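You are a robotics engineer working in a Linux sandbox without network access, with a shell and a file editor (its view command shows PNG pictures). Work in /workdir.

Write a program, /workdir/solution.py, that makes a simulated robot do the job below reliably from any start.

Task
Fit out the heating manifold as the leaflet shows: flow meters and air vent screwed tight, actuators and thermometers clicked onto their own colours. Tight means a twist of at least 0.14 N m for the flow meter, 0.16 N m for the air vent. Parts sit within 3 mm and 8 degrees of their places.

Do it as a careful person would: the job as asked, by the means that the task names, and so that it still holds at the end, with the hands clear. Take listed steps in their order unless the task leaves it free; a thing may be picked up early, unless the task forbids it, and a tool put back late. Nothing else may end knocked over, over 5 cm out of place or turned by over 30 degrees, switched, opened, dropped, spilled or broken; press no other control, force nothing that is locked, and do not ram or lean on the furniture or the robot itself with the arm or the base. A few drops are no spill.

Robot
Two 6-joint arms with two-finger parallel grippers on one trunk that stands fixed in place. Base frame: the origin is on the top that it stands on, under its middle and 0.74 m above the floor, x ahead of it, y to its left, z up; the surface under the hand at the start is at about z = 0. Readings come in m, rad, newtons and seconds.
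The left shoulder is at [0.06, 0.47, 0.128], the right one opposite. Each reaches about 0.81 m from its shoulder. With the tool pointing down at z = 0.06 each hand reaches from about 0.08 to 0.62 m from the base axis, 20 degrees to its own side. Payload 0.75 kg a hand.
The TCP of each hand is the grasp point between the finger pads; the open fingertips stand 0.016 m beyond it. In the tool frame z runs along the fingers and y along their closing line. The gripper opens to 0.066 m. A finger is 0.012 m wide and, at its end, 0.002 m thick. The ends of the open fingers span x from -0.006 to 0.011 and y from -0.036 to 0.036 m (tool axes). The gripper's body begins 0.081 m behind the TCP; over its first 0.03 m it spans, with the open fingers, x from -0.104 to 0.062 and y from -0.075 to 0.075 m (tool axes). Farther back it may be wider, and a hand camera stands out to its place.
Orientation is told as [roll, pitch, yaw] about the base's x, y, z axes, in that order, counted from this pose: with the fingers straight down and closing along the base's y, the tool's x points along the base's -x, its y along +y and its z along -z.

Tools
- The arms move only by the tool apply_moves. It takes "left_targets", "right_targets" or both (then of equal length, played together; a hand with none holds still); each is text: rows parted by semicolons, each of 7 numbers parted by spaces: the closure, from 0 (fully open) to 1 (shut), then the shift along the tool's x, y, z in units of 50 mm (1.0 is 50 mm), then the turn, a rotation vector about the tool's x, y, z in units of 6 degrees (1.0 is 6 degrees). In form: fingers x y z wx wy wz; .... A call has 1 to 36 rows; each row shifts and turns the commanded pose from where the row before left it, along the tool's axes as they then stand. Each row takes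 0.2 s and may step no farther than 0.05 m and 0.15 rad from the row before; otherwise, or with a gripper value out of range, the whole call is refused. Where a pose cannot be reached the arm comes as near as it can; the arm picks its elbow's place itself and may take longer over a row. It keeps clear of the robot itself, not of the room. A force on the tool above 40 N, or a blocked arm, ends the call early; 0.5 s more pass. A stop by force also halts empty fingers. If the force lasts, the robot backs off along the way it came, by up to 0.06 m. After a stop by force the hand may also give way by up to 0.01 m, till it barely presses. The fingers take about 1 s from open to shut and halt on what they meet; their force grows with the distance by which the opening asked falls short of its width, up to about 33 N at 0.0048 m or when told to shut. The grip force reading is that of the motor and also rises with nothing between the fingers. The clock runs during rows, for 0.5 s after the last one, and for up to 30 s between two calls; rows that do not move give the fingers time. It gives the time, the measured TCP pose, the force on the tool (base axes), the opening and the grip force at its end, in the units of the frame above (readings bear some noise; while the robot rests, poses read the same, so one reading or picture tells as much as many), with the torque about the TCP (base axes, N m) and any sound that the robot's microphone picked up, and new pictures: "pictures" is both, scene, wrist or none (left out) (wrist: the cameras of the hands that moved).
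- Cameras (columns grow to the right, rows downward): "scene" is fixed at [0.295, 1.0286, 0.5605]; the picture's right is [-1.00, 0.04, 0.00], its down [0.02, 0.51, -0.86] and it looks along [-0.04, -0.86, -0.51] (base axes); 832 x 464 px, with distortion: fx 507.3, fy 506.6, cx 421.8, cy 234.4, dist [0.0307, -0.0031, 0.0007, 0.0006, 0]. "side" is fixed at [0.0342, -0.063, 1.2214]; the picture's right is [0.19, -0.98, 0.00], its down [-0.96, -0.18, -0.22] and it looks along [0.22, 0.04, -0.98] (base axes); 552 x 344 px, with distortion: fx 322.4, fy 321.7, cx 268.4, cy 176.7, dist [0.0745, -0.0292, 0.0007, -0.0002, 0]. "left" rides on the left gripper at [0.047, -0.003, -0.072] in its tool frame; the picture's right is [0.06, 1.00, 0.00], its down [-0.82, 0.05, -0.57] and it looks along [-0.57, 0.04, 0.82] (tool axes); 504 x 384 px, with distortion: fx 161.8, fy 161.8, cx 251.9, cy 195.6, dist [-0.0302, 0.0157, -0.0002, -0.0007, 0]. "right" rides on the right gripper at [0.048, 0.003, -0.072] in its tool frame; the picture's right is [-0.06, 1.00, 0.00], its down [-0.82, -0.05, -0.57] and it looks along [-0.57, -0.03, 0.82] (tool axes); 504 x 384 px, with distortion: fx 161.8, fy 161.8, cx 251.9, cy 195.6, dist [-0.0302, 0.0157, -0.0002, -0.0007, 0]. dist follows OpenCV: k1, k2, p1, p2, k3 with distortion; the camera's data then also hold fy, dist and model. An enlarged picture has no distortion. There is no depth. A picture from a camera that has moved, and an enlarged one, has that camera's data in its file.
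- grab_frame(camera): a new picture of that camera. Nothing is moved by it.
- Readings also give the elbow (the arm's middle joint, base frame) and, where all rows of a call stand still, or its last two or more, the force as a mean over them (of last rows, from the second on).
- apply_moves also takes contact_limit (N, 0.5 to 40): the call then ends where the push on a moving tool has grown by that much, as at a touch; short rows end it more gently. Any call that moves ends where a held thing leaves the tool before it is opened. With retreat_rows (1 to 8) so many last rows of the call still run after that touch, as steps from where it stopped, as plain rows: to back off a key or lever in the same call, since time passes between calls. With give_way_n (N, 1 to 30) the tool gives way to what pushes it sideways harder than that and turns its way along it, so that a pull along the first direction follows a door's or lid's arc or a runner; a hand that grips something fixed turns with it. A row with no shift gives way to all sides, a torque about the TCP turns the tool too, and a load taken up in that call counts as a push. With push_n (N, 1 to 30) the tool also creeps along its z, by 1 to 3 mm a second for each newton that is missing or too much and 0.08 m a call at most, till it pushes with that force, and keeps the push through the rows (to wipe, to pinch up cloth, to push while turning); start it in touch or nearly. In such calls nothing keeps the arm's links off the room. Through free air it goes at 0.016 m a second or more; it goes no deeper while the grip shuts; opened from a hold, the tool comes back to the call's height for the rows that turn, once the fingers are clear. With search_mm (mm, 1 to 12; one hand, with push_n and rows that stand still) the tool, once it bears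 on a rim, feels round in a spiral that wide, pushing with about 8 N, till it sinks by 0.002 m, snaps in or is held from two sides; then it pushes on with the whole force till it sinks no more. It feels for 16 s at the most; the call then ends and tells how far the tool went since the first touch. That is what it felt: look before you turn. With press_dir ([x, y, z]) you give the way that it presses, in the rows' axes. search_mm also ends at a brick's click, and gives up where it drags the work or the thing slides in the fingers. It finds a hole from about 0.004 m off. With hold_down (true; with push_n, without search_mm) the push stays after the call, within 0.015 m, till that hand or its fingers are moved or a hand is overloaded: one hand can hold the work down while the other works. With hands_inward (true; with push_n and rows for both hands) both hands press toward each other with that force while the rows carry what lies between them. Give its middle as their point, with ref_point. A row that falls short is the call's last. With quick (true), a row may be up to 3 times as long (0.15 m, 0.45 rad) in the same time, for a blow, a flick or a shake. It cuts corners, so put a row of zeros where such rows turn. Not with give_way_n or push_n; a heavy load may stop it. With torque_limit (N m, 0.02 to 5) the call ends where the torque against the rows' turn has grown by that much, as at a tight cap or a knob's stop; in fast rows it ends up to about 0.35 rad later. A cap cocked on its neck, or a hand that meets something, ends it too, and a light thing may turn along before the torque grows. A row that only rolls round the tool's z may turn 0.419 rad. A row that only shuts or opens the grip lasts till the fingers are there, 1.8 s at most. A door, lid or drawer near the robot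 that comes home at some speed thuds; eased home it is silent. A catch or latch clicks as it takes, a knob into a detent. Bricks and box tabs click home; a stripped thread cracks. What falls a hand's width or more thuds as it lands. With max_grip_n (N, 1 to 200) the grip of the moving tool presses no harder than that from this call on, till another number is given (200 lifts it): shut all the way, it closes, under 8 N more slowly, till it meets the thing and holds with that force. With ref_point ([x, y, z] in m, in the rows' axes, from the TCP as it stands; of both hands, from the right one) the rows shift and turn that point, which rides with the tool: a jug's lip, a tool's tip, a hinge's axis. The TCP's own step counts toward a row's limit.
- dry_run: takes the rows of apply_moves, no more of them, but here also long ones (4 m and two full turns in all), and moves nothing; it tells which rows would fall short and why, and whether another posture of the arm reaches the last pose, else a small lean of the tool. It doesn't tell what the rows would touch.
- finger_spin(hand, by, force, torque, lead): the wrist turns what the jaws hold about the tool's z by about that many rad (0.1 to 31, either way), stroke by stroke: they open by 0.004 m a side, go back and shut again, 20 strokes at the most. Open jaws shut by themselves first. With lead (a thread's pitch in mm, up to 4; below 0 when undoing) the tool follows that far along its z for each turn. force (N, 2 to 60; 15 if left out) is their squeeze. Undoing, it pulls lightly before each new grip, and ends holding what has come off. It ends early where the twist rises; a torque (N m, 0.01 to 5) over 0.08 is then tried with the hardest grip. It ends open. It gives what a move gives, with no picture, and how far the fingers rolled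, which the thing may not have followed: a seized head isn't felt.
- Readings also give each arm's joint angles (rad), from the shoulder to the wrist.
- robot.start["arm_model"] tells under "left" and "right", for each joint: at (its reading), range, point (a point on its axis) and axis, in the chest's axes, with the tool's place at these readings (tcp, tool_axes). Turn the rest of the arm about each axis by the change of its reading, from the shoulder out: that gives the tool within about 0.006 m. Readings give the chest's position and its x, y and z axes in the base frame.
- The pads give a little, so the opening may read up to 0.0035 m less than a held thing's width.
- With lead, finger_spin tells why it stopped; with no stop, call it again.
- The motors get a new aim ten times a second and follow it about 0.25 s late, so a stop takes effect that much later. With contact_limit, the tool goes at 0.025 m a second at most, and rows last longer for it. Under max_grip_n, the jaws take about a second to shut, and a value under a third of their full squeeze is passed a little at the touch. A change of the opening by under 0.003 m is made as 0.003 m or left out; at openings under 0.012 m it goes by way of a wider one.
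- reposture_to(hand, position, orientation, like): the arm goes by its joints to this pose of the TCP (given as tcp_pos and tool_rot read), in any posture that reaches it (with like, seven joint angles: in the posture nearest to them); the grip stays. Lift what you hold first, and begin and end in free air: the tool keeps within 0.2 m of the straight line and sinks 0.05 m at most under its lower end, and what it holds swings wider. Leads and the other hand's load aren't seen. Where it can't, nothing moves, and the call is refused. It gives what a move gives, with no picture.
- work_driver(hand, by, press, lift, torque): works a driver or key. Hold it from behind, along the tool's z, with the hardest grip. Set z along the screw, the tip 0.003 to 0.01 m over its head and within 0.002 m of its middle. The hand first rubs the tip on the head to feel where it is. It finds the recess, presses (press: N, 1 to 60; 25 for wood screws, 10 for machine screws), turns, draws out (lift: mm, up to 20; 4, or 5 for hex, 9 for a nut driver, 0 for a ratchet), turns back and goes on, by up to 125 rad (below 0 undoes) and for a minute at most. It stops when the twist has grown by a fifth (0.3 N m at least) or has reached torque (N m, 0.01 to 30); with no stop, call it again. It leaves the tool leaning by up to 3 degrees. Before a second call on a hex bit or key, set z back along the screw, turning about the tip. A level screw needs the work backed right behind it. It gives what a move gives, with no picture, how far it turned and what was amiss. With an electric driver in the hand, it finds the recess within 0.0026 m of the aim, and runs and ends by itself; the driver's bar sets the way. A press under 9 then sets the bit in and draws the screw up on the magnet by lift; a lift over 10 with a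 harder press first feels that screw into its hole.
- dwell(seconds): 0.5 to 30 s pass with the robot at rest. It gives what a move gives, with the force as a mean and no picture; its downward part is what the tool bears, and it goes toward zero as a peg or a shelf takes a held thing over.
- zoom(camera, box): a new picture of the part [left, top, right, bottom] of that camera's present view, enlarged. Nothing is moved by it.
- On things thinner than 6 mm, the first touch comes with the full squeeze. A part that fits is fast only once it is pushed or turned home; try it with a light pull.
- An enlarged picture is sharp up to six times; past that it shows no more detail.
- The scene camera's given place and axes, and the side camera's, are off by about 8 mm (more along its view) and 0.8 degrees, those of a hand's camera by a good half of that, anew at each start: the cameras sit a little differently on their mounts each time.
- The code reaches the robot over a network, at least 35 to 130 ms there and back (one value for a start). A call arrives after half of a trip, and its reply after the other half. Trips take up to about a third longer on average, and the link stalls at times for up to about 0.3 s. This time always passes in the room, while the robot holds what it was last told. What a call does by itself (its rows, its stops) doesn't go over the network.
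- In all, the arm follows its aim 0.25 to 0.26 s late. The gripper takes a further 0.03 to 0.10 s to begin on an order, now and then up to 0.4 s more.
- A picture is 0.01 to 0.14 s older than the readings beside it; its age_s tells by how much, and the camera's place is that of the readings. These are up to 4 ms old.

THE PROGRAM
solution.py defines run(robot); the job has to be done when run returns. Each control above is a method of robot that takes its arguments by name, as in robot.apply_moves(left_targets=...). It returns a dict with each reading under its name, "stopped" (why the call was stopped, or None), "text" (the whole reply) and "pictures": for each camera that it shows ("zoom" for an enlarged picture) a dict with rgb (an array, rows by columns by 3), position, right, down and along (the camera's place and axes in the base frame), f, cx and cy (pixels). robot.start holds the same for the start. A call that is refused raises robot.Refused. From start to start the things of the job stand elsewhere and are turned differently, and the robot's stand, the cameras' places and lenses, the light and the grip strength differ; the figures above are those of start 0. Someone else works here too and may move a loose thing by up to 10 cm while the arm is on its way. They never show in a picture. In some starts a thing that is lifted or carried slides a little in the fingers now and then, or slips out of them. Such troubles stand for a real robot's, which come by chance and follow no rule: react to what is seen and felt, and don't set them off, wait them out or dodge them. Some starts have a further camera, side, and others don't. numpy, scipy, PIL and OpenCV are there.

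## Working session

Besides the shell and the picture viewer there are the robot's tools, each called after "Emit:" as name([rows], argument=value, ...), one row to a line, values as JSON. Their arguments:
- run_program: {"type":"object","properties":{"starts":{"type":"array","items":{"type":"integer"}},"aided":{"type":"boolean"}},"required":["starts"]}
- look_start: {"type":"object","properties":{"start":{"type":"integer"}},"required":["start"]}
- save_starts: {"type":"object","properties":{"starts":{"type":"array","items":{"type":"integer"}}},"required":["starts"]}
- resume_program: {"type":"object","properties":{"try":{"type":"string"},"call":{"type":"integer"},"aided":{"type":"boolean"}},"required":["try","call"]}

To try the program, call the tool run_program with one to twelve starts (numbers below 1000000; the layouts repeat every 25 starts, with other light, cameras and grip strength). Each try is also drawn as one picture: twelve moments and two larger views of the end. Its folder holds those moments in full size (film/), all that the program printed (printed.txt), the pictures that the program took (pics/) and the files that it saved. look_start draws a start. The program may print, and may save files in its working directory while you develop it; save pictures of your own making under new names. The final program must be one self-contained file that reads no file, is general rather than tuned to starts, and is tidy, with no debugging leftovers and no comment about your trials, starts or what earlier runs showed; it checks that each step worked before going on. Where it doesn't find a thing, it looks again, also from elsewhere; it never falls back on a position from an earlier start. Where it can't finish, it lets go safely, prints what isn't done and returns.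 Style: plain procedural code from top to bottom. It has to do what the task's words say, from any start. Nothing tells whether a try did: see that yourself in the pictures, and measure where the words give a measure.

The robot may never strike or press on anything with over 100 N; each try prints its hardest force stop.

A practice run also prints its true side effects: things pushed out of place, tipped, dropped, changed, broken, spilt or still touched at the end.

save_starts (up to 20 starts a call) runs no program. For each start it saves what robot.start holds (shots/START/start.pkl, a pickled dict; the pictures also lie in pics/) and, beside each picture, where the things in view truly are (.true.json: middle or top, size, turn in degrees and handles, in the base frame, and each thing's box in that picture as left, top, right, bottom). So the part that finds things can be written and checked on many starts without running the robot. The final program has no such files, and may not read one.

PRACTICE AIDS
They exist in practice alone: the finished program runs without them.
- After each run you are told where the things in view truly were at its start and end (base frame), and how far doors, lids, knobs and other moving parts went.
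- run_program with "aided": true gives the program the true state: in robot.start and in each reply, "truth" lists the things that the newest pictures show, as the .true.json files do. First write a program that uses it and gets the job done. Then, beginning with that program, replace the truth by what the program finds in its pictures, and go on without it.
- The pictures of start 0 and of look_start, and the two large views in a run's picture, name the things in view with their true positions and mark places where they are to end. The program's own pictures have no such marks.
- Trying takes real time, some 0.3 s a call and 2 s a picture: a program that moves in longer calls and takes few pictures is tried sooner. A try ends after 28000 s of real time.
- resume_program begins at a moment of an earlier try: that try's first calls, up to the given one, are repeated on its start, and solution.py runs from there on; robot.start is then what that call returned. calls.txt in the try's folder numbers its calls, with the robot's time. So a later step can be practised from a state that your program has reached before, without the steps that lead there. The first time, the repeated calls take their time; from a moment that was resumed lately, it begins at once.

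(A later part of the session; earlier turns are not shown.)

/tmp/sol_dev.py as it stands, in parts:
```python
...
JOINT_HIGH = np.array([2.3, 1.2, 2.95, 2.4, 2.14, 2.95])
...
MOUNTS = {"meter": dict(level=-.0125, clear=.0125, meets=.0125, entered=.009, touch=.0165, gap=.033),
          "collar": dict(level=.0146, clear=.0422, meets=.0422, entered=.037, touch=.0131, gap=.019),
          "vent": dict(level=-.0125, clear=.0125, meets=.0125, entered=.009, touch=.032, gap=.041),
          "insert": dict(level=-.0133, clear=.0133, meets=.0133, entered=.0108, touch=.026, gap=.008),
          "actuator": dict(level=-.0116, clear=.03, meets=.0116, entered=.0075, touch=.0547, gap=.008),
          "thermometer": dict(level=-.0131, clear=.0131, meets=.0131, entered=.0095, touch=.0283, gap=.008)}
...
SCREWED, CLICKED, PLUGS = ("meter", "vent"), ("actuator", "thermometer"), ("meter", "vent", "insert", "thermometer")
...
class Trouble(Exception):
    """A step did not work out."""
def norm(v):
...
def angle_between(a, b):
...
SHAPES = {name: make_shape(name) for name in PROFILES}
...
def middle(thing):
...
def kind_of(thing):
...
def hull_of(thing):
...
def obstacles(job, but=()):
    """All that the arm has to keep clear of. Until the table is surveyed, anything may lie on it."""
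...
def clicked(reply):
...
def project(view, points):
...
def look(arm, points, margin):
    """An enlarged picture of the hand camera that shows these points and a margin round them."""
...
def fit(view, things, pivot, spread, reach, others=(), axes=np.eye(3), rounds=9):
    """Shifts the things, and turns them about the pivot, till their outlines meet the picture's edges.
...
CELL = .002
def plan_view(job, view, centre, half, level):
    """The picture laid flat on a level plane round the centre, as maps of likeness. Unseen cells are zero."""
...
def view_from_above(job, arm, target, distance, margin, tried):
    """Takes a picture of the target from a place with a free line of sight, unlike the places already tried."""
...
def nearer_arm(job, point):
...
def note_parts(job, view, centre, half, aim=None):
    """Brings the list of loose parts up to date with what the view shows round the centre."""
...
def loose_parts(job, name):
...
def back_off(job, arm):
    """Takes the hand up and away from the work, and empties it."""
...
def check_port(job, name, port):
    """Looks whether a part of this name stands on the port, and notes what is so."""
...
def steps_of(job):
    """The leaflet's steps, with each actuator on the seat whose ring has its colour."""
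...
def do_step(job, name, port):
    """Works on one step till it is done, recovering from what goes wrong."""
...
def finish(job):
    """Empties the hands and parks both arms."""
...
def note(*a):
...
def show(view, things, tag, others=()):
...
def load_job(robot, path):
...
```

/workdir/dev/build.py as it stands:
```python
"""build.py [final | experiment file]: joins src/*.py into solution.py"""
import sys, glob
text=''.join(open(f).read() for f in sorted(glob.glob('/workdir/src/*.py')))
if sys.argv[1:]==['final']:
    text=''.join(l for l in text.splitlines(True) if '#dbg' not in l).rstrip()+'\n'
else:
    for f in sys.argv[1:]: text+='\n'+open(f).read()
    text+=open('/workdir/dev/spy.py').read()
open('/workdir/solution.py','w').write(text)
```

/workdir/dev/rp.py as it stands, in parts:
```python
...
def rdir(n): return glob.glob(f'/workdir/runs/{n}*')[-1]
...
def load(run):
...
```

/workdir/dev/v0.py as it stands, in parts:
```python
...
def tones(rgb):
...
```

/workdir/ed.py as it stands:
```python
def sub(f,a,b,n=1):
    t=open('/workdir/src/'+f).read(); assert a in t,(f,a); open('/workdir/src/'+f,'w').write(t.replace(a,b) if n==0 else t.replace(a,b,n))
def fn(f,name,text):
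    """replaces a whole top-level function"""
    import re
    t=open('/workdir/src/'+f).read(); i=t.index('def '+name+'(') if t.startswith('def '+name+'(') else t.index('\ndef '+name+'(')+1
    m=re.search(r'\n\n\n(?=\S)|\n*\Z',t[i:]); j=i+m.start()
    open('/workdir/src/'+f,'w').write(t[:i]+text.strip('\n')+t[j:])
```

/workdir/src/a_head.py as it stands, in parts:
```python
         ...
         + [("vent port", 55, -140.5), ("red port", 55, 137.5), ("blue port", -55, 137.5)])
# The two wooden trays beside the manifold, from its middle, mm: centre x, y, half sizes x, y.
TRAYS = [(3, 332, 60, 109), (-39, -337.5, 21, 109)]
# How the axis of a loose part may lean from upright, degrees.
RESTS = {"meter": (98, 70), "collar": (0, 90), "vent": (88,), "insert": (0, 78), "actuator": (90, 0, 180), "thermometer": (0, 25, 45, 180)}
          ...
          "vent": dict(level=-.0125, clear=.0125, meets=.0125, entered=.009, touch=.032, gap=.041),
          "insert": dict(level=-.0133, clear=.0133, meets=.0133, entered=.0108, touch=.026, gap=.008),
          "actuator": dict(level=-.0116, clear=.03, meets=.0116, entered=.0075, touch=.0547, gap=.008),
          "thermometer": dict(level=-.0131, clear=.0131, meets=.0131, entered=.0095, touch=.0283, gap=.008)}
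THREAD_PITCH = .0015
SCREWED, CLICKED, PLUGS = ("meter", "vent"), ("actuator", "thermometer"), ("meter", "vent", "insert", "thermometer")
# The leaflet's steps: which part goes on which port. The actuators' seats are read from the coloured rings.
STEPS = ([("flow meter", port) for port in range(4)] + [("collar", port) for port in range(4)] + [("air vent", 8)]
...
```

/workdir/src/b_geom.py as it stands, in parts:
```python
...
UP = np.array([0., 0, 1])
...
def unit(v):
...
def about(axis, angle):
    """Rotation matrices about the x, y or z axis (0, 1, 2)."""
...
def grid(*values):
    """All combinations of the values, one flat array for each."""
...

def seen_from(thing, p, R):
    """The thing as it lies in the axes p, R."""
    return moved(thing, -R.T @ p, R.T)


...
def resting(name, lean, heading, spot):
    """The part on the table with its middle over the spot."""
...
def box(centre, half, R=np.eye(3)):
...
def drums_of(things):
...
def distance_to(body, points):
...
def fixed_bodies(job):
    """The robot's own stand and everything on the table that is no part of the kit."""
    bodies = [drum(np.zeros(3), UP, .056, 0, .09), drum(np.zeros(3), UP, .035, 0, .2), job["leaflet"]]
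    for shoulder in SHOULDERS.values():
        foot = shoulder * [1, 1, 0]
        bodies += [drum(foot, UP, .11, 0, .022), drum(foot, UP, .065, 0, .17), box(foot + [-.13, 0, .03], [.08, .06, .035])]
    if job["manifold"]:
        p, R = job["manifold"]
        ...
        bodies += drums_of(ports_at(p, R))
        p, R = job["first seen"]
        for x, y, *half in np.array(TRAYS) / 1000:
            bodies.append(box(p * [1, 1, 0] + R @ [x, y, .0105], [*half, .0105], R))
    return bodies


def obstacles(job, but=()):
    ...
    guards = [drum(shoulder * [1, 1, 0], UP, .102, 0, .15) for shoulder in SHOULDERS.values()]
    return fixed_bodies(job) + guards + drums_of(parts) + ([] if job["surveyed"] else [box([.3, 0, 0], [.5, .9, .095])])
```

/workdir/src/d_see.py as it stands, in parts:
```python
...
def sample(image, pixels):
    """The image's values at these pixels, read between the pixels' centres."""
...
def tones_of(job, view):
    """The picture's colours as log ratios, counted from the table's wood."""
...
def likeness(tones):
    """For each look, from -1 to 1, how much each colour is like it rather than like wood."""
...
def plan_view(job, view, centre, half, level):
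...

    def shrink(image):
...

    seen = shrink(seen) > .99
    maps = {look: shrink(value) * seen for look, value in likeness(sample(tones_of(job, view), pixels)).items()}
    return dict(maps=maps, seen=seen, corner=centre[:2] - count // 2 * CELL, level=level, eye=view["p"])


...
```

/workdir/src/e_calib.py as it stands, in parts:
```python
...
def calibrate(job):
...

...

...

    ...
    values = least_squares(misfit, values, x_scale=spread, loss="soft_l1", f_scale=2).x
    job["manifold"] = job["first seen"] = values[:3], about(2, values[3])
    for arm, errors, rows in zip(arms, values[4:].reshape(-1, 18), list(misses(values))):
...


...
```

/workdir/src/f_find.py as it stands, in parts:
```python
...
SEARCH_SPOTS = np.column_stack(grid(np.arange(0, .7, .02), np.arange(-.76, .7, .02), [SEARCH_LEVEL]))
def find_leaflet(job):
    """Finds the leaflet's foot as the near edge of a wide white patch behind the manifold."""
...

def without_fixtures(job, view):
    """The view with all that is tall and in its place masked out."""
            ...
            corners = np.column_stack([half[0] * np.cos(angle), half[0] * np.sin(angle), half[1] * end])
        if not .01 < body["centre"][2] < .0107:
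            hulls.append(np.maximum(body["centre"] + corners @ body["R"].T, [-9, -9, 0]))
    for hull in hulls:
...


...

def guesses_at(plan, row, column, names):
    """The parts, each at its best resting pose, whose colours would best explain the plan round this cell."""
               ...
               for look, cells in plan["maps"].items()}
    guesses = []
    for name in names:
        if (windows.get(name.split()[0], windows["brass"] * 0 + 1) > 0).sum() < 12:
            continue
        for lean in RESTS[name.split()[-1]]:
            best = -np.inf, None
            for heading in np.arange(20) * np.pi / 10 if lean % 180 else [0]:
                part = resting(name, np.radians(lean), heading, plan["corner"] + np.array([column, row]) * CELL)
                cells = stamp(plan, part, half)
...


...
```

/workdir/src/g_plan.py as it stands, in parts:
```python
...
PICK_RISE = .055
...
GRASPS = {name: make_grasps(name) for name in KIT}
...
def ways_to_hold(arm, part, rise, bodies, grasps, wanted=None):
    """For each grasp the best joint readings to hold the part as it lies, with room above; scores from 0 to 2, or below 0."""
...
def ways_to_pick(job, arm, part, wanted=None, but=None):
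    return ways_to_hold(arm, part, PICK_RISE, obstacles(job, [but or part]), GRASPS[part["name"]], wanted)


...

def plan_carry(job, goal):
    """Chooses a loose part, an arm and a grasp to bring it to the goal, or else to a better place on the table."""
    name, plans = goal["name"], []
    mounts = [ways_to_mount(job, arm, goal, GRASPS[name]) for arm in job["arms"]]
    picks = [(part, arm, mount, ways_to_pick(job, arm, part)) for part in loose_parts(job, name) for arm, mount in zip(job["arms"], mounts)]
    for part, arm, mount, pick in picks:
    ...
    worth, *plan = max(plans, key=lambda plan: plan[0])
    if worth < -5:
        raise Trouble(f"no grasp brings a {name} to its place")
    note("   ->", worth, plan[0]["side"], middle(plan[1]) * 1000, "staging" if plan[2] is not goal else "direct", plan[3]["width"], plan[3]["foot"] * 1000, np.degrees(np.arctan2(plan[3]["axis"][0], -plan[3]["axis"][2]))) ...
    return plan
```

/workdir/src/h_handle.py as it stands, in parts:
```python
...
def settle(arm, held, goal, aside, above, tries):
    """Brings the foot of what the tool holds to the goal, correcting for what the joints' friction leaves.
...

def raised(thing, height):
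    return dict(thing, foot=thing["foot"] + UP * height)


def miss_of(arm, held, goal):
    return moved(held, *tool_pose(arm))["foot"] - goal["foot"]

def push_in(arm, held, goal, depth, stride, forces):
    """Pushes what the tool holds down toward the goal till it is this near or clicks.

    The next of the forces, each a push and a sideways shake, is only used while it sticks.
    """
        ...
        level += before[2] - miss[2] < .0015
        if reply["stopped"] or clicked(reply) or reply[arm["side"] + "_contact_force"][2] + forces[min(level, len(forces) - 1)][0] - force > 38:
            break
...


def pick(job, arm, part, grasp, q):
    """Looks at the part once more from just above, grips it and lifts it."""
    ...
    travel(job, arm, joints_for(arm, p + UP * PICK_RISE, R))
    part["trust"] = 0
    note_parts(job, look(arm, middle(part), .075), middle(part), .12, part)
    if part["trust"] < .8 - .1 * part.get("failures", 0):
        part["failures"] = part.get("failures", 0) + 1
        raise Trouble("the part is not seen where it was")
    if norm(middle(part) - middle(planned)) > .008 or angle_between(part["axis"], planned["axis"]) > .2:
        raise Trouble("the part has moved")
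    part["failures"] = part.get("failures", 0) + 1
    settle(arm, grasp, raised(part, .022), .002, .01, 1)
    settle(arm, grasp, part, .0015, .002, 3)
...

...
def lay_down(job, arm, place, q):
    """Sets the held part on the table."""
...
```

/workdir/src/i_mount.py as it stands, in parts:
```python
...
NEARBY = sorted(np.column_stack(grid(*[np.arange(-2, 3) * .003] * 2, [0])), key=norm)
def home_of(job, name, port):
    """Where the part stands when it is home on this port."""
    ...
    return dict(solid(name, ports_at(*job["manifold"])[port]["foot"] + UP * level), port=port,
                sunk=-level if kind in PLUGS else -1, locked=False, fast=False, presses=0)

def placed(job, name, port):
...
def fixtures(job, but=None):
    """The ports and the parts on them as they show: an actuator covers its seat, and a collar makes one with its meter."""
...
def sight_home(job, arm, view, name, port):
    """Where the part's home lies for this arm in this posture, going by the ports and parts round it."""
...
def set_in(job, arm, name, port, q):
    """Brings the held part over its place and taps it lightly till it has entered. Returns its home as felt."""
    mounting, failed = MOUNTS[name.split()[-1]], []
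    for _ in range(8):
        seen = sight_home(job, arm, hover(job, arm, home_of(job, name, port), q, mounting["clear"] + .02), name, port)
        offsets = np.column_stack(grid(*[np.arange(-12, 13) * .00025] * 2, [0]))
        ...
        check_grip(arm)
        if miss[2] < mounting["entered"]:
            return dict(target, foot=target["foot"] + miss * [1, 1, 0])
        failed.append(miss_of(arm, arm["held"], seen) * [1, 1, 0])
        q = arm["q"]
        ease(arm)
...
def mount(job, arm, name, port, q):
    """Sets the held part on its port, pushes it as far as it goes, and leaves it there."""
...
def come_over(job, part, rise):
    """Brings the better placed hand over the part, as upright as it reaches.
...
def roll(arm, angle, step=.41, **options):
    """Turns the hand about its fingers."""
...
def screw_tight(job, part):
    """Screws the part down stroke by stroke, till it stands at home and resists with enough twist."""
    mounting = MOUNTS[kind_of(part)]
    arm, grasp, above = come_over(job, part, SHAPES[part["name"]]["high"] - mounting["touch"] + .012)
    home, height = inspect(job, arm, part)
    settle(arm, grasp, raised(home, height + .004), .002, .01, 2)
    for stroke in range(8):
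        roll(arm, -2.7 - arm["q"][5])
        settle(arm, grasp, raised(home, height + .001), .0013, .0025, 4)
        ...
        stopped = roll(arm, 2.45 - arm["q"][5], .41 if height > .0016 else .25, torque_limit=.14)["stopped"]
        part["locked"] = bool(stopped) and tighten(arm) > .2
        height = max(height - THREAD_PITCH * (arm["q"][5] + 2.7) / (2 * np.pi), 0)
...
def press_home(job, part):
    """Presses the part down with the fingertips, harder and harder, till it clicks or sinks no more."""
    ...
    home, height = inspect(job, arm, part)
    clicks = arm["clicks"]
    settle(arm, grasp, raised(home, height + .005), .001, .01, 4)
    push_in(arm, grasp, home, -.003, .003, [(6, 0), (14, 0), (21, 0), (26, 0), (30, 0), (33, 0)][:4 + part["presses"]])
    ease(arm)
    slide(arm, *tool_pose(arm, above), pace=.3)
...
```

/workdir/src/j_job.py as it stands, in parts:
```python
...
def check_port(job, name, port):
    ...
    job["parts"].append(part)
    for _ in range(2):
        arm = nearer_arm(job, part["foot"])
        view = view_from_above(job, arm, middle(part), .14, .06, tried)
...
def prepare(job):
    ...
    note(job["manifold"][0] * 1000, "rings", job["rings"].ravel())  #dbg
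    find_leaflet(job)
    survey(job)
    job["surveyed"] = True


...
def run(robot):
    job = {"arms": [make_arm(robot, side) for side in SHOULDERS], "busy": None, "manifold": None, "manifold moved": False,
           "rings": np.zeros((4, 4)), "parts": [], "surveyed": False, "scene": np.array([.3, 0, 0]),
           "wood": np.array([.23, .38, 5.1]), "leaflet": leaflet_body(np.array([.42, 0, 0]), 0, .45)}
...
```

```bash
cd /workdir && python3 - <<'E'
from ed import *
sub('a_head.py','''# The two wooden trays beside the manifold, from its middle, mm: centre x, y, half sizes x, y.
TRAYS = [(3, 332, 60, 109), (-39, -337.5, 21, 109)]''','''# The two wooden racks beside the manifold, mm: where to look for them from its middle, their half sizes, their holes.
RACKS = [((0, 330), (60, 109), [(-28, y) for y in (81, 27, -27, -81)] + [(32, y) for y in (66, 0, -66)]),
         ((-40, -335), (21, 109), [(0, y) for y in (81, 27, -27, -81)])]
RACK_HEIGHT = .021''')
sub('a_head.py','touch=.026, gap=.008','touch=.026, gap=.01')
sub('a_head.py','THREAD_PITCH = .0015\n','THREAD_PITCH = .0015\nTIGHT = {"meter": .14, "vent": .16}\n')
sub('b_geom.py','''        p, R = job["first seen"]
        for x, y, *half in np.array(TRAYS) / 1000:
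            bodies.append(box(p * [1, 1, 0] + R @ [x, y, .0105], [*half, .0105], R))
''','')
sub('b_geom.py','''"""The robot's own stand and everything on the table that is no part of the kit."""''','''"""The robot's own stand, the leaflet and the manifold."""''')
sub('b_geom.py','''    return fixed_bodies(job) + guards + drums_of(parts) + ([] if job["surveyed"] else [box([.3, 0, 0], [.5, .9, .095])])''',
'''    unknown = [] if job["surveyed"] else [box([.3, 0, 0], [.5, .9, .095])]
    return fixed_bodies(job) + job["racks"] + guards + drums_of(parts) + unknown''')
sub('e_calib.py','job["manifold"] = job["first seen"] = ','job["manifold"] = ')
sub('f_find.py','''        if not .01 < body["centre"][2] < .0107:
            hulls.append(''','''        hulls.append(''')
sub('f_find.py','''def without_fixtures(job, view):''','''def match_holes(dark, holes):
    """Where these holes best fit a map of dark spots: the mean and the least darkness, the map's cell, and the heading."""
    margin, options = 48, []
    span = len(dark) - 2 * margin
    for heading in np.radians(np.arange(-24, 25, 1.5)):
        cells = np.round(np.array(holes) / 1000 @ about(2, heading)[:2, :2].T / CELL).astype(int) + margin
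        layers = np.array([dark[row:row + span, column:column + span] for column, row in cells])
        row, column = np.unravel_index(layers.sum(0).argmax(), (span, span))
        options.append((layers[:, row, column].mean(), layers[:, row, column].min(), (column + margin, row + margin), heading))
    return max(options)


def find_rack(job, place, half, holes):
    """Finds a wooden rack beside the manifold by its holes."""
    centre, dark, tried = job["manifold"][0] * [1, 1, 0] + [*np.divide(place, 1000), RACK_HEIGHT], 0, []
    off = np.hypot(*np.mgrid[-7:8, -7:8]) * CELL
    for count in range(4):
        view = view_from_above(job, nearer_arm(job, centre), centre, .26, .17, tried)
        if not view:
            continue
        plan = plan_view(job, without_fixtures(job, view), centre, .2, RACK_HEIGHT)
        ring, spot = (cv2.filter2D(plan["maps"]["wood"], -1, np.float32(area / area.sum())) for area in (abs(off - .012) < .002, off < .003))
        dark = np.maximum(dark, cv2.GaussianBlur(np.maximum(np.minimum(ring, -spot), 0), (0, 0), 1))
        mean, least, cell, heading = match_holes(dark, holes)
        note("rack", mean, least, (plan["corner"] + np.multiply(cell, CELL) - centre[:2]) * 1000, np.degrees(heading))  #dbg
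        if least > .15 or (count == 3 and mean > .2):
            body = box([*(plan["corner"] + np.multiply(cell, CELL)), 0], [*np.divide(half, 1000), RACK_HEIGHT], about(2, heading))
            return job["racks"].append(dict(body, slack=.001))


def without_fixtures(job, view):''')
sub('f_find.py','def guesses_at(plan, row, column, names):','def guesses_at(job, plan, row, column, names):')
sub('f_find.py','guesses_at(plan, ','guesses_at(job, plan, ',0)
sub('f_find.py','''    guesses = []
    for name in names:''','''    spot, guesses = np.append(plan["corner"] + np.array([column, row]) * CELL, 0), []
    levels = [0] + [RACK_HEIGHT] * any(distance_to(rack, spot) < .005 for rack in job["racks"])
    for name in names:''')
sub('f_find.py','''        for lean in RESTS[name.split()[-1]]:''','''        for lean, level in zip(*grid(RESTS[name.split()[-1]], levels)):''')
sub('f_find.py','''part = resting(name, np.radians(lean), heading, plan["corner"] + np.array([column, row]) * CELL)''','''part = raised(resting(name, np.radians(lean), heading, spot), level)''')
sub('f_find.py','''    for _ in range(2):
        unseen = np.min([distance_to(body, SEARCH_SPOTS) for body in fixed_bodies(job)], 0) > .035''','''    for room in (.035, .012):
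        unseen = np.min([distance_to(body, SEARCH_SPOTS) for body in fixed_bodies(job)], 0) > room''')
sub('h_handle.py','''def raised(thing, height):
    return dict(thing, foot=thing["foot"] + UP * height)


''','')
sub('b_geom.py','''def seen_from(thing''','''def raised(thing, height):
    return dict(thing, foot=thing["foot"] + UP * height)


def seen_from(thing''')
sub('j_job.py','''    find_leaflet(job)
''','''    find_leaflet(job)
    for rack in RACKS:
        find_rack(job, *rack)
''')
sub('j_job.py','''"parts": [], "surveyed"''','''"parts": [], "racks": [], "surveyed"''')
E
cat > /tmp/t.py <<'E'
off = np.hypot(*np.mgrid[-7:8, -7:8]) * CELL
for run in ['028_start0','028_start1']+['030_start%d'%k for k in range(2,8)]:
    calls,views,view=load(run); f0=sorted(glob.glob(rdir(run)+'/job_*.pkl'),key=lambda f:int(f.split('_')[-1][:-4]))[0]; job=pickle.load(open(f0,'rb')); n1=int(f0.split('_')[-1][:-4]); job['racks']=[]
    err={a['side']:a['errors'] for a in job['arms']}; print(run[4:],end=' ')
    for place,half,holes in RACKS:
        centre=job["manifold"][0] * [1, 1, 0] + [*np.divide(place, 1000), RACK_HEIGHT]; out=[]
        for n,v in views.items():
            u=project(v,centre); d=(centre-v['p'])@v['R'][:,2]
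            if n<=n1 and d>0 and (u>40).all() and (u<[464,344]).all() and unit(v['p']-centre)[2]>.75:
                arm,vv=view(n,err); plan = plan_view(job, without_fixtures(job, vv), centre, .2, RACK_HEIGHT)
                ring, spot = (cv2.filter2D(plan["maps"]["wood"], -1, np.float32(area / area.sum())) for area in (abs(off - .012) < .002, off < .003))
                dark = cv2.GaussianBlur(np.maximum(np.minimum(ring, -spot), 0), (0, 0), 1)
                mean, least, cell, heading = match_holes(dark, holes)
                out.append('%.2f/%.2f(%d,%d,%.0f)'%(mean,least,*np.round((plan["corner"] + np.multiply(cell, CELL) - centre[:2]) * 1000),np.degrees(heading)))
        print(*sorted(out)[::-1][:3],end=' || ')
    print()
E
./rx /tmp/t.py
```

```text
start0 0.13/0.00(0,-48,6) 0.08/0.00(88,6,-7) || 0.51/0.00(-2,-4,0) 0.33/0.24(0,-4,0) 0.32/0.23(0,-4,0) || 
start1 0.45/0.25(2,2,0) 0.30/0.00(2,2,2) 0.28/0.00(2,2,0) || 0.56/0.19(0,52,0) || 
start2 0.40/0.00(4,2,0) 0.38/0.09(4,2,0) 0.24/0.00(4,2,0) || 0.49/0.00(-2,-56,0) 0.19/0.00(-2,54,-3) || 
start3 0.38/0.00(0,2,0) 0.20/0.00(0,2,0) 0.18/0.00(0,2,0) || 0.65/0.46(2,-4,0) 0.05/0.00(2,-96,-7) || 
start4 0.45/0.00(26,-12,2) 0.32/0.13(26,-12,0) 0.10/0.00(-96,38,6) || 0.50/0.00(0,-2,0) || 
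start5 0.39/0.00(2,2,0) 0.32/0.00(2,2,0) 0.29/0.00(0,2,0) || 0.65/0.61(2,-2,0) 0.31/0.00(6,-2,3) || 
start6 0.41/0.07(-2,2,2) 0.28/0.00(0,2,2) 0.25/0.00(0,2,0) || 0.52/0.08(4,-4,2) 0.24/0.00(6,-2,2) || 
start7 0.41/0.00(2,4,0) 0.36/0.00(2,2,0) 0.09/0.00(86,-6,4) || 0.66/0.57(2,-2,0) 0.28/0.00(2,52,0) || 
```

```bash
cd /workdir && python3 - <<'E'
from ed import *
sub('d_see.py','''    seen = shrink(seen) > .99
    maps = {look: shrink(value) * seen for look, value in likeness(sample(tones_of(job, view), pixels)).items()}
    return dict(maps=maps, seen=seen, corner''','''    seen, tones = shrink(seen) > .99, sample(tones_of(job, view), pixels)
    maps = {look: shrink(value) * seen for look, value in likeness(tones).items()}
    return dict(maps=maps, light=shrink(tones[..., 2]) * seen, seen=seen, corner''')
sub('f_find.py','''    off = np.hypot(*np.mgrid[-7:8, -7:8]) * CELL
    for count in range(4):''','''    off = np.hypot(*np.mgrid[-6:7, -6:7]) * CELL
    for count in range(4):''')
sub('f_find.py','''        ring, spot = (cv2.filter2D(plan["maps"]["wood"], -1, np.float32(area / area.sum())) for area in (abs(off - .012) < .002, off < .003))
        dark = np.maximum(dark, cv2.GaussianBlur(np.maximum(np.minimum(ring, -spot), 0), (0, 0), 1))
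''','''        around = cv2.erode(plan["light"], np.uint8(abs(off - .011) < .001))
        dark = np.maximum(dark, cv2.GaussianBlur(np.clip(around - plan["light"], 0, 1), (0, 0), 1.5))
''')
E
python3 - <<'E'
t=open('/tmp/t.py').read()
i=t.index('                ring, spot'); j=t.index('                mean, least')
t=t[:i]+'''                around = cv2.erode(plan["light"], np.uint8(abs(off - .011) < .001))
                dark = cv2.GaussianBlur(np.clip(around - plan["light"], 0, 1), (0, 0), 1.5)
'''+t[j:]
t=t.replace('-7:8','-6:7').replace("out.append('%.2f/%.2f(%d,%d,%.0f)'%(","out.append('%.2f/%.2f(%d,%d,%.0f)n%d'%(").replace("np.degrees(heading)))","np.degrees(heading),n))").replace('[:3],end','[:4],end')
open('/tmp/t.py','w').write(t)
E
cd /workdir; ./rx /tmp/t.py
```

```text
start0 0.19/0.00(2,2,0)n61 0.06/0.00(70,84,-24)n55 || 0.51/0.46(0,-4,0)n5 0.50/0.48(0,-2,0)n7 0.40/0.00(0,-4,-2)n78 0.30/0.00(-2,-58,-2)n86 || 
start1 0.61/0.55(2,2,0)n5 0.44/0.00(2,2,0)n69 0.35/0.00(2,2,0)n58 0.12/0.00(54,104,15)n50 || 0.43/0.02(0,-2,0)n76 || 
start2 0.58/0.50(4,2,0)n5 0.51/0.00(4,2,0)n70 0.38/0.00(4,2,0)n61 0.07/0.00(6,78,-20)n53 || 0.39/0.00(-2,-56,0)n83 0.19/0.00(-2,54,-3)n87 || 
start3 0.60/0.56(0,2,0)n3 0.27/0.00(0,2,0)n60 0.24/0.00(0,2,0)n54 || 0.59/0.51(2,-4,0)n78 0.08/0.00(-70,-70,4)n87 || 
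start4 0.48/0.32(26,-12,0)n65 0.43/0.00(26,-12,2)n59 0.12/0.00(-10,46,24)n55 || 0.42/0.00(0,52,0)n80 || 
start5 0.58/0.46(2,2,0)n55 0.46/0.00(2,2,0)n59 0.35/0.00(0,2,0)n63 || 0.51/0.45(2,-2,0)n79 0.24/0.00(0,-2,-2)n85 || 
start6 0.58/0.50(-2,2,2)n3 0.51/0.02(0,2,2)n51 0.29/0.00(0,2,0)n53 0.28/0.00(0,2,0)n60 || 0.49/0.32(6,-4,2)n81 0.29/0.00(6,-2,3)n87 || 
start7 0.52/0.00(0,4,0)n58 0.47/0.00(2,2,0)n73 0.17/0.00(0,4,2)n56 0.08/0.00(78,-4,14)n67 || 0.50/0.44(2,-2,0)n82 0.28/0.00(4,-2,3)n86 || 
```

```bash
cd /workdir && cat > /tmp/t.py <<'E'
fs=sorted(glob.glob(rdir('030_start4')+'/film/*')); print([f.split('/')[-1] for f in fs])
ims=[cv2.imread(f) for f in fs]; print(ims[0].shape)
sel=[im[200:420,300:620] for im in (ims[0],ims[1],ims[2],ims[3],ims[4],ims[5],ims[8],ims[11]) if im.shape==ims[0].shape]
cv2.imwrite('/tmp/a.png',np.vstack([np.hstack(sel[:4]),np.hstack(sel[4:8])]))
E
./rx /tmp/t.py
```

```text
['00_0s.png', '01_30s.png', '02_56s.png', '03_91s.png', '04_130s.png', '05_177s.png', '06_213s.png', '07_266s.png', '08_338s.png', '09_423s.png', '10_495s.png', '11_581s.png']
(400, 640, 3)
```

View /tmp/a.png

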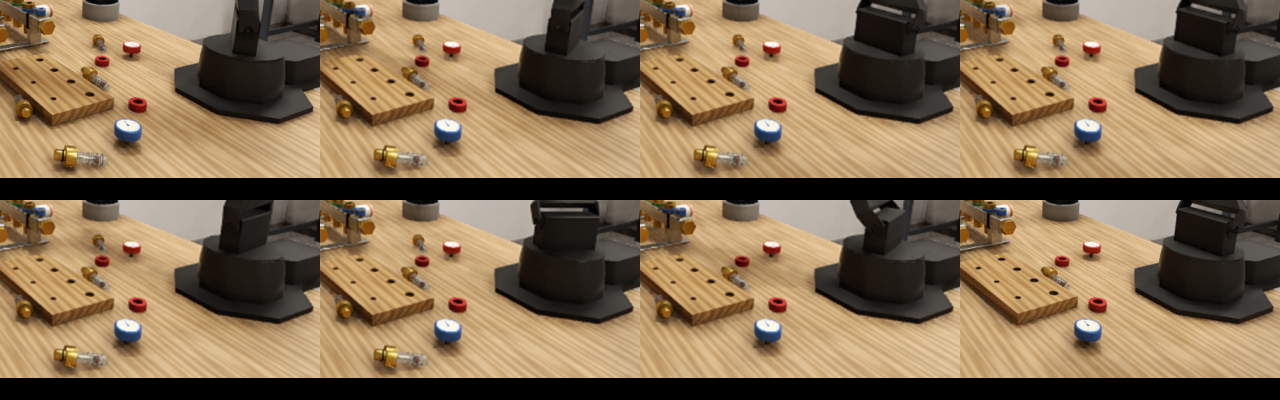

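```bash
cd /workdir && python3 - <<'E'
from ed import *
fn('i_mount.py','inspect','''
def fit_on_port(view, home, others):
    """The part as it stands on its port: upright at some height, a little aside from where it is expected, or leaning."""
    mounting, fits = MOUNTS[kind_of(home)], []
    heights = np.arange(0, mounting["clear"] + .001, .002)
    batches = [[(shift + UP * height, UP, .001, .02) for height in heights] for shift in NEARBY[:9]]
    batches.insert(1, [(UP * height, about(2, heading) @ about(1, .2) @ UP, .003, .1)
                       for heading, height in zip(*grid(np.arange(6) * np.pi / 3, np.array([.4, .7, 1]) * mounting["meets"]))])
    for batch in batches:
        for shift, axis, reach, swing in batch:
            found = dict(things=[dict(home, foot=home["foot"] + shift, axis=axis, sunk=home["sunk"] - shift[2])])
            for slack in sorted({reach, .001}, reverse=True):
                found = fit(view, found["things"], found["things"][0]["foot"], [.001, .001, .002, swing, swing, .02], slack, others, rounds=5)
            fits.append(found)
        best = max(fits, key=lambda found: found["quality"] - .3 * angle_between(found["things"][0]["axis"], UP))
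        if best["quality"] > .55:
            break
    return best


def inspect(job, arm, part, view=None):
    """Measures how the part stands on its port. Returns its home as seen from here, and its height above that."""
    kind, home = kind_of(part), home_of(job, part["name"], part["port"])
    view = view or look(arm, np.vstack([hull_of(home), hull_of(raised(part, .005))]), .03)
    home = sight_home(job, arm, view, part["name"], part["port"])
    others = [thing for thing in fixtures(job) if norm((thing["foot"] - home["foot"])[:2]) > .01]
    found = fit_on_port(view, home, others)
    miss, axis = found["things"][0]["foot"] - home["foot"], found["things"][0]["axis"]
    note("  inspect", part["name"], found["quality"], found["points"], miss * 1000, np.degrees(axis[:2]), found["roughly"]); show(view, found["things"], "inspect", others)  #dbg
    if found["quality"] < .45 or found["roughly"] < .55:
        raise Trouble(f"the {part['name']} is not seen on its port")
    crooked = angle_between(axis, UP) > .11 and not part["locked"]
    part.update(foot=home_of(job, part["name"], part["port"])["foot"] + miss * [crooked, crooked, 1], axis=axis if crooked else UP,
                sunk=home["sunk"] - miss[2], crooked=crooked)
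    if part["locked"]:
        part["fast"] = miss[2] < (.0015 if kind in SCREWED else .0025)
    else:
        part["fast"] = miss[2] < .0014 and kind not in SCREWED + CLICKED and not crooked
    return dict(home, foot=home["foot"] + miss * [1, 1, 0] * (norm(miss[:2]) > .0015)), miss[2]
''')
sub('i_mount.py','locked=False, fast=False, presses=0)','crooked=False, locked=False, fast=False, presses=0)')
sub('i_mount.py','''        if miss[2] < mounting["entered"]:
            return dict(target, foot=target["foot"] + miss * [1, 1, 0])
        failed.append(miss_of(arm, arm["held"], seen) * [1, 1, 0])
''','''        swung = norm(miss[:2]) > .003
        if miss[2] < mounting["entered"] and not swung:
            return dict(target, foot=target["foot"] + miss * [1, 1, 0])
        failed.append(offsets[odds.argmax()] + miss * [1, 1, 0] * (.3 if swung else 1))
''')
sub('i_mount.py','''    """Brings the held part over its place and taps it lightly till it has entered. Returns its home as felt."""''',
'''    """Brings the held part over its place and taps it lightly till it has entered. Returns its home as felt.

    If the hand drifts aside as it sinks, the part has caught on the rim and swung in the fingers.
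    """''')
fn('i_mount.py','tighten','''
def tighten(arm, wanted):
    """Turns on in small steps till the twist stays well above the wanted one. Returns the twist that was held."""
    twists = [0]
    while len(twists) < 3 or (len(twists) < 7 and np.mean(twists[-2:]) < wanted + .1 and arm["q"][5] < JOINT_HIGH[5]):
        twists.append(roll(arm, .1 if twists[-1] < .3 else .01)[arm["side"] + "_moment"][2])
    note("  twists", np.array(twists))  #dbg
    return np.convolve(twists, [.5, .5]).max()
''')
sub('i_mount.py','''    mounting = MOUNTS[kind_of(part)]
    arm, grasp, above = come_over(job, part, SHAPES''','''    mounting, wanted = MOUNTS[kind_of(part)], TIGHT[kind_of(part)]
    arm, grasp, above = come_over(job, part, SHAPES''')
sub('i_mount.py','bool(stopped) and tighten(arm) > .2','bool(stopped) and tighten(arm, wanted) > wanted + .05')
sub('i_mount.py','''    home, height = inspect(job, arm, part)
    settle(arm, grasp, raised(home, height + .004), .002, .01, 2)''','''    home, height = inspect(job, arm, part)
    if part["crooked"]:
        return
    settle(arm, grasp, raised(home, height + .004), .002, .01, 2)''')
sub('i_mount.py','''    clicks = arm["clicks"]
    settle(arm, grasp, raised(home, height + .005), .001, .01, 4)
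    push_in(arm, grasp, home, -.003, .003, [(6, 0), (14, 0), (21, 0), (26, 0), (30, 0), (33, 0)][:4 + part["presses"]])
''','''    if part["crooked"] or (part["fast"] and height < .0008):
        return
    clicks = arm["clicks"]
    settle(arm, grasp, raised(home, height + .012), .001, .02, 2)
    settle(arm, grasp, raised(home, height + (.009 if kind_of(part) == "insert" else .005)), .001, .01, 4)
    push_in(arm, grasp, home, -.003, .003, [(6, 0), (14, 0), (21, 0), (26, 0), (30, 0), (33, 0)][:4 + part["presses"]], 35 + 3 * part["presses"])
''')
sub('h_handle.py','def push_in(arm, held, goal, depth, stride, forces):','def push_in(arm, held, goal, depth, stride, forces, limit=36):')
sub('h_handle.py','is only used while it sticks.','is only used while it sticks, and only\n    if the force reading is going to stay under the limit.')
sub('h_handle.py','''        if reply["stopped"] or clicked(reply) or reply[arm["side"] + "_contact_force"][2] + forces[min(level, len(forces) - 1)][0] - force > 38:''',
'''        coming = reply[arm["side"] + "_contact_force"][2] + forces[min(level, len(forces) - 1)][0] - force
        if reply["stopped"] or clicked(reply) or coming > limit:''')
sub('h_handle.py','''    part["trust"] = 0
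    note_parts(job, look(arm, middle(part), .075), middle(part), .12, part)
    if part["trust"] < .8 - .1 * part.get("failures", 0):
        part["failures"] = part.get("failures", 0) + 1
        raise Trouble("the part is not seen where it was")
    if norm(middle(part) - middle(planned)) > .008 or angle_between(part["axis"], planned["axis"]) > .2:
        raise Trouble("the part has moved")
    part["failures"] = part.get("failures", 0) + 1
''','''    failures = part.get("failures", 0)
    part.update(trust=0, failures=failures + 1)
    if "port" in part:
        inspect(job, arm, part)
    else:
        note_parts(job, look(arm, middle(part), .075), middle(part), .12, part)
        if part["trust"] < .8 - .1 * failures:
            raise Trouble("the part is not seen where it was")
    if norm(middle(part) - middle(planned)) > .008 or angle_between(part["axis"], planned["axis"]) > .2:
        part["failures"] = failures
        raise Trouble("the part has moved")
''')
sub('g_plan.py','''    return ways_to_hold(arm, part, PICK_RISE, obstacles(job, [but or part]), GRASPS[part["name"]], wanted)''',
'''    """As ways_to_hold, for a pick. The more often a part was found hemmed in, the closer the fingers may come to other things."""
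    slack = min(.003 * part.get("hemmed in", 0), .009)
    bodies = [dict(body, slack=body.get("slack", 0) + slack) for body in obstacles(job, [but or part])]
    return ways_to_hold(arm, part, PICK_RISE, bodies, GRASPS[part["name"]], wanted)''')
sub('g_plan.py','''def plan_carry(job, goal):
    """Chooses a loose part, an arm and a grasp to bring it to the goal, or else to a better place on the table."""''','''def plan_carry(job, parts, goal):
    """Chooses one of the parts, an arm and a grasp to bring it to the goal, or else to a better place on the table."""''')
sub('g_plan.py','for part in loose_parts(job, name) for arm','for part in parts for arm')
sub('g_plan.py','''    if worth < -5:
        raise Trouble(f"no grasp brings a {name} to its place")
''','''    if worth < -5:
        return None
''')
fn('j_job.py','advance','''
def look_again(job, part):
    """Takes a fresh look from above at a part that no grasp suits, and at what lies round it."""
    part["hemmed in"] = part.get("hemmed in", 0) + 1
    view = view_from_above(job, nearer_arm(job, middle(part)), middle(part), .2, .12, part.setdefault("looks", []))
    if view:
        note_parts(job, view, middle(part), .15, part)


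def advance(job, name, port):
    """Does the next thing that this step needs. A part that stands crooked on its port is lifted off and set on anew."""
    part = placed(job, name, port)
    if part and not part["crooked"]:
        return screw_tight(job, part) if kind_of(part) in SCREWED else press_home(job, part)
    parts, home = [part] if part else loose_parts(job, name), home_of(job, name, port)
    if not parts:
        raise Trouble(f"no {name} is found")
    plan = plan_carry(job, parts, home)
    if not plan:
        for part in parts:
            look_again(job, part)
        raise Trouble(f"no grasp brings the {name} to its place")
    arm, part, place, grasp, q_pick, q_place = plan
    pick(job, arm, part, grasp, q_pick)
    if place is home:
        mount(job, arm, name, port, q_place)
    else:
        lay_down(job, arm, place, q_place)
''')
E
cat dev/x6.py; sed -n 1,12p runs/030_start6/calls.txt | cut -c1-100; ls runs/030_start6/*.pkl | tr '\n' ' ' | sed 's/runs.030_start6.//g'
```

```text
def run(robot):
    job = load_job(robot, '/workdir/runs/026_start5/job_342.pkl'); job.update({'manifold moved': False, 'scene': np.zeros(3)})
    steps = steps_of(job)
    for k in (12, 16, 17, 18):
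        try: do_step(job, *steps[k])
        except Trouble as t: note('FAILED', t)
    finish(job)
1 2.4 s apply_moves
2 4.4 s apply_moves
3 4.5 s zoom
4 7.2 s apply_moves
5 8.3 s apply_moves
6 8.4 s zoom
7 15.5 s apply_moves
8 15.6 s zoom
9 23.8 s apply_moves
10 25.2 s apply_moves
11 25.3 s zoom
12 33.6 s apply_moves
calls.pkl job_1028.pkl job_1029.pkl job_1030.pkl job_1031.pkl job_1032.pkl job_1033.pkl job_1034.pkl job_1035.pkl job_1036.pkl job_109.pkl job_140.pkl job_156.pkl job_174.pkl job_210.pkl job_228.pkl job_246.pkl job_278.pkl job_297.pkl job_317.pkl job_351.pkl job_372.pkl job_393.pkl job_416.pkl job_421.pkl job_439.pkl job_467.pkl job_489.pkl job_519.pkl job_557.pkl job_559.pkl job_560.pkl job_583.pkl job_598.pkl job_623.pkl job_644.pkl job_656.pkl job_689.pkl job_713.pkl job_723.pkl job_743.pkl job_749.pkl job_750.pkl job_765.pkl job_791.pkl job_87.pkl job_938.pkl views.pkl 
```

```bash
cd /workdir && cat > dev/x6.py <<'E'
def run(robot):
    job = load_job(robot, '/workdir/runs/030_start6/job_791.pkl')
    job['racks'] = []
    for p in job['parts']:
        if 'port' in p: p.setdefault('crooked', False)
    steps = steps_of(job)
    back_off(job, job['arms'][1])
    for rack in RACKS: find_rack(job, *rack)
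    check_port(job, *steps[16])
    for k in (16, 17, 18):
        try: do_step(job, *steps[k])
        except Trouble as t: note('FAILED', t)
    finish(job)
E
python3 dev/build.py dev/x6.py && python3 -c "import solution"
```

```text
(no output)
```

Emit:
resume_program(try="runs/030_start6", call=791)

```text
start 6: the program ran to its end; ended at 3316 s after 841 calls; force stops 0; side effects: none; picture: runs/031_start6/film.png
truly, at the start (base frame, m): locking collar middle [0.58, 0.292, 0.007], turned -27.0 degrees; locking collar middle [0.144, 0.094, 0.007], turned 155.0 degrees; locking collar middle [0.437, -0.101, 0.007], turned 55.0 degrees; locking collar middle [0.385, 0.309, 0.007], turned -166.0 degrees; valve insert middle [0.182, -0.423, 0.016], turned -73.0 degrees; valve insert middle [0.145, -0.213, 0.016], turned -12.0 degrees; valve insert middle [0.414, -0.433, 0.016], turned -152.0 degrees; valve insert middle [0.079, -0.166, 0.016], turned -34.0 degrees; yellow actuator middle [0.102, -0.327, 0.02], turned 111.0 degrees; blue actuator middle [0.44, -0.517, 0.02], turned -57.0 degrees; green actuator middle [0.392, -0.368, 0.02], turned 102.0 degrees; orange actuator middle [0.132, -0.622, 0.02], turned 68.0 degrees; flow meter middle [0.532, 0.186, 0.011], turned 12.0 degrees; flow meter middle [0.106, 0.268, 0.011], turned 135.0 degrees; flow meter middle [0.432, 0.176, 0.011], turned 67.0 degrees; flow meter middle [0.279, 0.412, 0.011], turned 109.0 degrees
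truly, at the end (base frame, m): locking collar middle [0.328, -0.181, 0.113], turned -42.0 degrees; locking collar middle [0.33, -0.017, 0.113], turned -173.0 degrees; locking collar middle [0.329, -0.071, 0.113], turned 64.0 degrees; locking collar middle [0.329, -0.126, 0.113], turned 19.0 degrees; valve insert middle [0.219, -0.18, 0.095], turned 9.0 degrees; valve insert middle [0.22, -0.07, 0.095], turned -29.0 degrees; valve insert middle [0.219, -0.125, 0.095], turned -42.0 degrees; valve insert middle [0.22, -0.015, 0.095], turned -42.0 degrees; yellow actuator middle [0.219, -0.126, 0.108], turned -90.0 degrees; blue actuator middle [0.22, -0.016, 0.108], turned -76.0 degrees; green actuator middle [0.22, -0.071, 0.108], turned -93.0 degrees; orange actuator middle [0.219, -0.181, 0.108], turned 71.0 degrees; flow meter middle [0.329, -0.126, 0.114], turned -88.0 degrees; flow meter middle [0.33, -0.071, 0.114], turned 172.0 degrees; flow meter middle [0.33, -0.016, 0.114], turned 79.0 degrees; flow meter middle [0.329, -0.181, 0.114], turned -102.0 degrees
```

```bash
cd /workdir; X="saved|found|again|push|settle" ./lg 031 0 9999 130 | head -60
```

```text
[4] rack 0.566 0.483 [-2. 4.] 1.500
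[7] rack 0.480 0.353 [2. -2.] 0.000
[9] home 0.592 236 0.622 [-0.51 -0.62 -0.02 -0.25 -0.77 0.26]
[9] inspect orange actuator 0.420 329 [-0.1 1.31 31.87] [-0.37 0.94] 0.485
[11] home 0.670 255 0.717 [-0.86 -0.82 -0.02 -0.26 -2.28 -0.79]
[11] inspect orange actuator 0.226 328 [-1.09 2.77 18.33] [0.3 0.64] 0.260
[11] ===== orange actuator 7 t 1513.200 
[14] home 0.576 215 0.639 [-0.75 -0.67 -0.04 0.16 -1.63 -0.38]
[14] inspect orange actuator 0.252 306 [-0.38 2.76 8.28] [-0.14 0.54] 0.296
[16] home 0.530 217 0.572 [-0.76 -1.05 -0. 0.52 -0.42 -3.55]
[16] inspect orange actuator 0.386 303 [0.08 0.89 4.86] [0.29 1.37] 0.406
[161] > apply_moves {} left hand out of reach, approached as far as the arm can: row 12 (row 12: the arm would meet the robot's bo
[162] > apply_moves {} left hand out of reach, approached as far as the arm can: row 1 (row 1: the arm would meet the robot's body
[305] > apply_moves {} right hand out of reach, approached as far as the arm can: row 23 (row 23: the arm would meet the robot's b
[306] > apply_moves {} right hand out of reach, approached as far as the arm can: row 1 (row 1: the arm would meet the robot's bod
[330] > apply_moves {} left hand out of reach, approached as far as the arm can: row 12 (row 12: the arm would meet the robot's bo
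[331] > apply_moves {} left hand out of reach, approached as far as the arm can: row 1 (row 1: the arm would meet the robot's body
[346] ===== orange actuator 7 t 2252.800 
[350] home 0.549 264 0.610 [-0.73 -0.78 -0.04 -0.08 -0.42 0.37]
[350] inspect orange actuator 0.378 304 [-0.14 0.41 25.79] [0.45 0.16] 0.416
[352] home 0.588 302 0.649 [-0.74 -0.51 -0.02 -0.52 -2.08 0.38]
[352] inspect orange actuator 0.338 356 [-0.76 0.88 12.62] [-3.28 12.37] 0.434
[442] ===== orange actuator 7 t 2462.200 
[442] plan orange actuator [-9. -9.] mount [1.65 2. ] pick [-1. -1.]
[444] ===== orange actuator 7 t 2469.400 no grasp brings the orange actuator to its place
[447] home 0.575 268 0.625 [-0.7 -0.54 -0.04 -0.16 -0.52 0.35]
[447] inspect orange actuator 0.385 244 [0.12 2.91 0.39] [0.02 -0.2 ] 0.443
[449] home 0.572 300 0.618 [-0.76 -0.79 -0.02 -0.35 -2.1 0.39]
[449] inspect orange actuator 0.348 354 [-0.47 0.52 10.29] [-2.21 13.04] 0.437
[543] ===== orange actuator 7 t 2678.000 
[543] plan orange actuator [-9. -9.] mount [1.65 2. ] pick [-1. -1.]
[545] ===== orange actuator 7 t 2685.200 no grasp brings the orange actuator to its place
[548] home 0.575 272 0.629 [-0.5 -0.61 -0.04 -0.06 -0.74 0.26]
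[548] inspect orange actuator 0.265 317 [-0.02 1.01 11.94] [7.32 8.44] 0.348
[550] home 0.587 299 0.626 [-0.7 -0.62 -0.03 -0.3 -2.1 0.37]
[550] inspect orange actuator 0.386 350 [-0.56 0.72 10.6 ] [-2.39 12.86] 0.492
[747] ===== orange actuator 7 t 3132.400 
[747] plan orange actuator [-9. -9.] mount [1.65 2. ] pick [-1. -1.]
[749] ===== orange actuator 7 t 3139.600 no grasp brings the orange actuator to its place
[752] home 0.488 148 0.494 [-0.53 -1.17 -0. -0. -0.68 0.27]
[752] inspect orange actuator 0.749 353 [-0.19 -0.01 6.61] [4.05 14.28] 0.771
[752] ===== orange actuator 7 t 3143.800 
[752] plan orange actuator [-9. 2.52] mount [1.33 1.51] pick [1.84 2. ]
[752] -> 2.525 right [222.5 -173.78 113.46] direct 0.039 [2. 0. 33.] 0.000
[754] home 0.876 99 0.911 [-0.95 -0.33 -0.03 0.24 0.58 -5.49]
[754] inspect orange actuator 0.653 333 [0.16 -0.82 6. ] [4.22 14.46] 0.697
[757] gripped 38.000 30.000 [1.03 0.81 33.41] [0. 0. -1.] [2. 0. 33.]
[760] held 0.708 0.778 369 [0.26 -0.33 -0.37] [1.19 1.27 0. ]
[760] home 0.736 254 0.739 [-1.35 -0.32 -0. 0.68 0.78 -5.21]
[764] above -0.1,-0.3,14.1 t0.1 Fz-4
[776] home 0.642 286 0.651 [-1.01 -0.54 -0.03 -0.4 -1.14 -5.29]
[776] inspect orange actuator 0.725 350 [-0.16 -0.07 1.38] [-0.22 -0. ] 0.751
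[776] ===== orange actuator 7 t 3192.800 
[778] home 0.673 58 0.673 [-1.35 0.02 -0.02 0.35 0.66 -5.97]
[778] inspect orange actuator 0.697 319 [0.01 -0.39 1.14] [-0.24 -0.05] 0.724
[783] > apply_moves {} heard: snap
[786] home 0.770 64 0.770 [-1.33 -0.48 -0.03 0.34 0.83 -5.6 ]
[786] inspect orange actuator 0.723 318 [0.24 -0.1 -0.04] [-0.13 -0.02] 0.741
[786] ===== red thermometer 9 t 3204.900 
[786] plan red thermometer [3.13 -9. ] mount [2. 2.] pick [2. -1.]
```

```bash
cd /workdir && cat > /tmp/t.py <<'E'
calls,views,view=load('031'); job=pickle.load(open(rdir('031')+'/job_752.pkl','rb'))
home0=home_of(job,'orange actuator',7); others=[t for t in fixtures(job) if norm((t['foot']-home0['foot'])[:2])>.01]
for n in (9,11,14,16,350,352,447,449,548,550):
    arm,v=view(n); home=sight_home(job,arm,v,'orange actuator',7); row=[]
    for nh,leans,hs,reach in ((6,[.2],[.4,.7,1],.003),(8,[.15,.27],[.6],.003),(12,[.2],[.6],.004),(12,[.15,.27],[.6],.002)):
        t0=time.time(); fits=[]
        for h,l,z in zip(*grid(np.arange(nh)*2*np.pi/nh,leans,hs)):
            f=dict(things=[dict(home,foot=home['foot']+UP*z*.0116,axis=about(2,h)@about(1,l)@UP)])
            for r in (reach,.001): f=fit(v,f['things'],middle(f['things'][0]),[.003,.003,.002,.1,.1,.1],r,others,rounds=5)
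            fits.append(f)
        b=max(fits,key=lambda f:f['quality']); row.append('%.2f %2.0f %d %.1fs'%(b['quality'],np.degrees(angle_between(b['things'][0]['axis'],UP)),sum(f['quality']>.55 for f in fits),time.time()-t0))
    print(n,*row,sep=' | ')
E
./rx /tmp/t.py
```

```text
9 | 0.39 13 0 0.5s | 0.75 15 1 0.5s | 0.75 15 2 0.3s | 0.75 15 1 0.6s
11 | 0.25 12 0 0.5s | 0.66 15 1 0.4s | 0.66 15 1 0.4s | 0.66 15 1 0.6s
14 | 0.24 13 0 0.5s | 0.64 15 1 0.4s | 0.64 15 1 0.3s | 0.65 15 1 0.7s
16 | 0.25 12 0 0.5s | 0.74 15 1 0.4s | 0.74 15 2 0.3s | 0.74 15 1 0.6s
350 | 0.28 11 0 0.5s | 0.72 15 1 0.4s | 0.72 15 2 0.3s | 0.72 15 1 0.6s
352 | 0.35 13 0 0.5s | 0.70 15 1 0.5s | 0.70 15 1 0.4s | 0.70 15 1 0.6s
447 | 0.31 11 0 0.5s | 0.74 15 1 0.4s | 0.74 15 2 0.3s | 0.74 15 1 0.6s
449 | 0.36 13 0 0.5s | 0.70 15 1 0.4s | 0.70 15 1 0.3s | 0.70 15 1 0.6s
548 | 0.27 11 0 0.5s | 0.72 15 1 0.4s | 0.72 15 1 0.3s | 0.72 15 1 0.6s
550 | 0.39 13 0 0.5s | 0.70 15 1 0.5s | 0.70 15 1 0.3s | 0.70 15 1 0.6s
```

```bash
cd /workdir && python3 - <<'E'
from ed import *
fn('i_mount.py','fit_on_port','''
def fit_on_port(view, home, others):
    """The part as it stands on its port: upright at some height, a little aside from where it is expected, or leaning."""
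    mounting, fits = MOUNTS[kind_of(home)], []
    heights = np.arange(0, mounting["clear"] + .001, .002)
    batches = [[(shift + UP * height, UP, [.001], .02) for height in heights] for shift in NEARBY[:9]]
    batches.insert(5, [(UP * .6 * mounting["meets"], about(2, heading) @ about(1, lean) @ UP, [.003, .001], .1)
                       for heading, lean in zip(*grid(np.arange(24) * np.pi / 12, [.13, .2, .27]))])
    for batch in batches:
        for shift, axis, reaches, swing in batch:
            found = dict(things=[dict(home, foot=home["foot"] + shift, axis=axis, sunk=home["sunk"] - shift[2])])
            for reach in reaches:
                spread = [reaches[0], reaches[0], .002, swing, swing, swing]
                found = fit(view, found["things"], middle(found["things"][0]), spread, reach, others, rounds=5)
            fits.append(found)
        best = max(fits, key=lambda found: found["quality"] - .3 * angle_between(found["things"][0]["axis"], UP))
        if best["quality"] > .55:
            break
    return best
''')
E
python3 dev/build.py && python3 -c "import solution"; free -m | head -2
```

```text
               total        used        free      shared  buff/cache   available
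Mem:            3984         355        3421          13         441        3628
```

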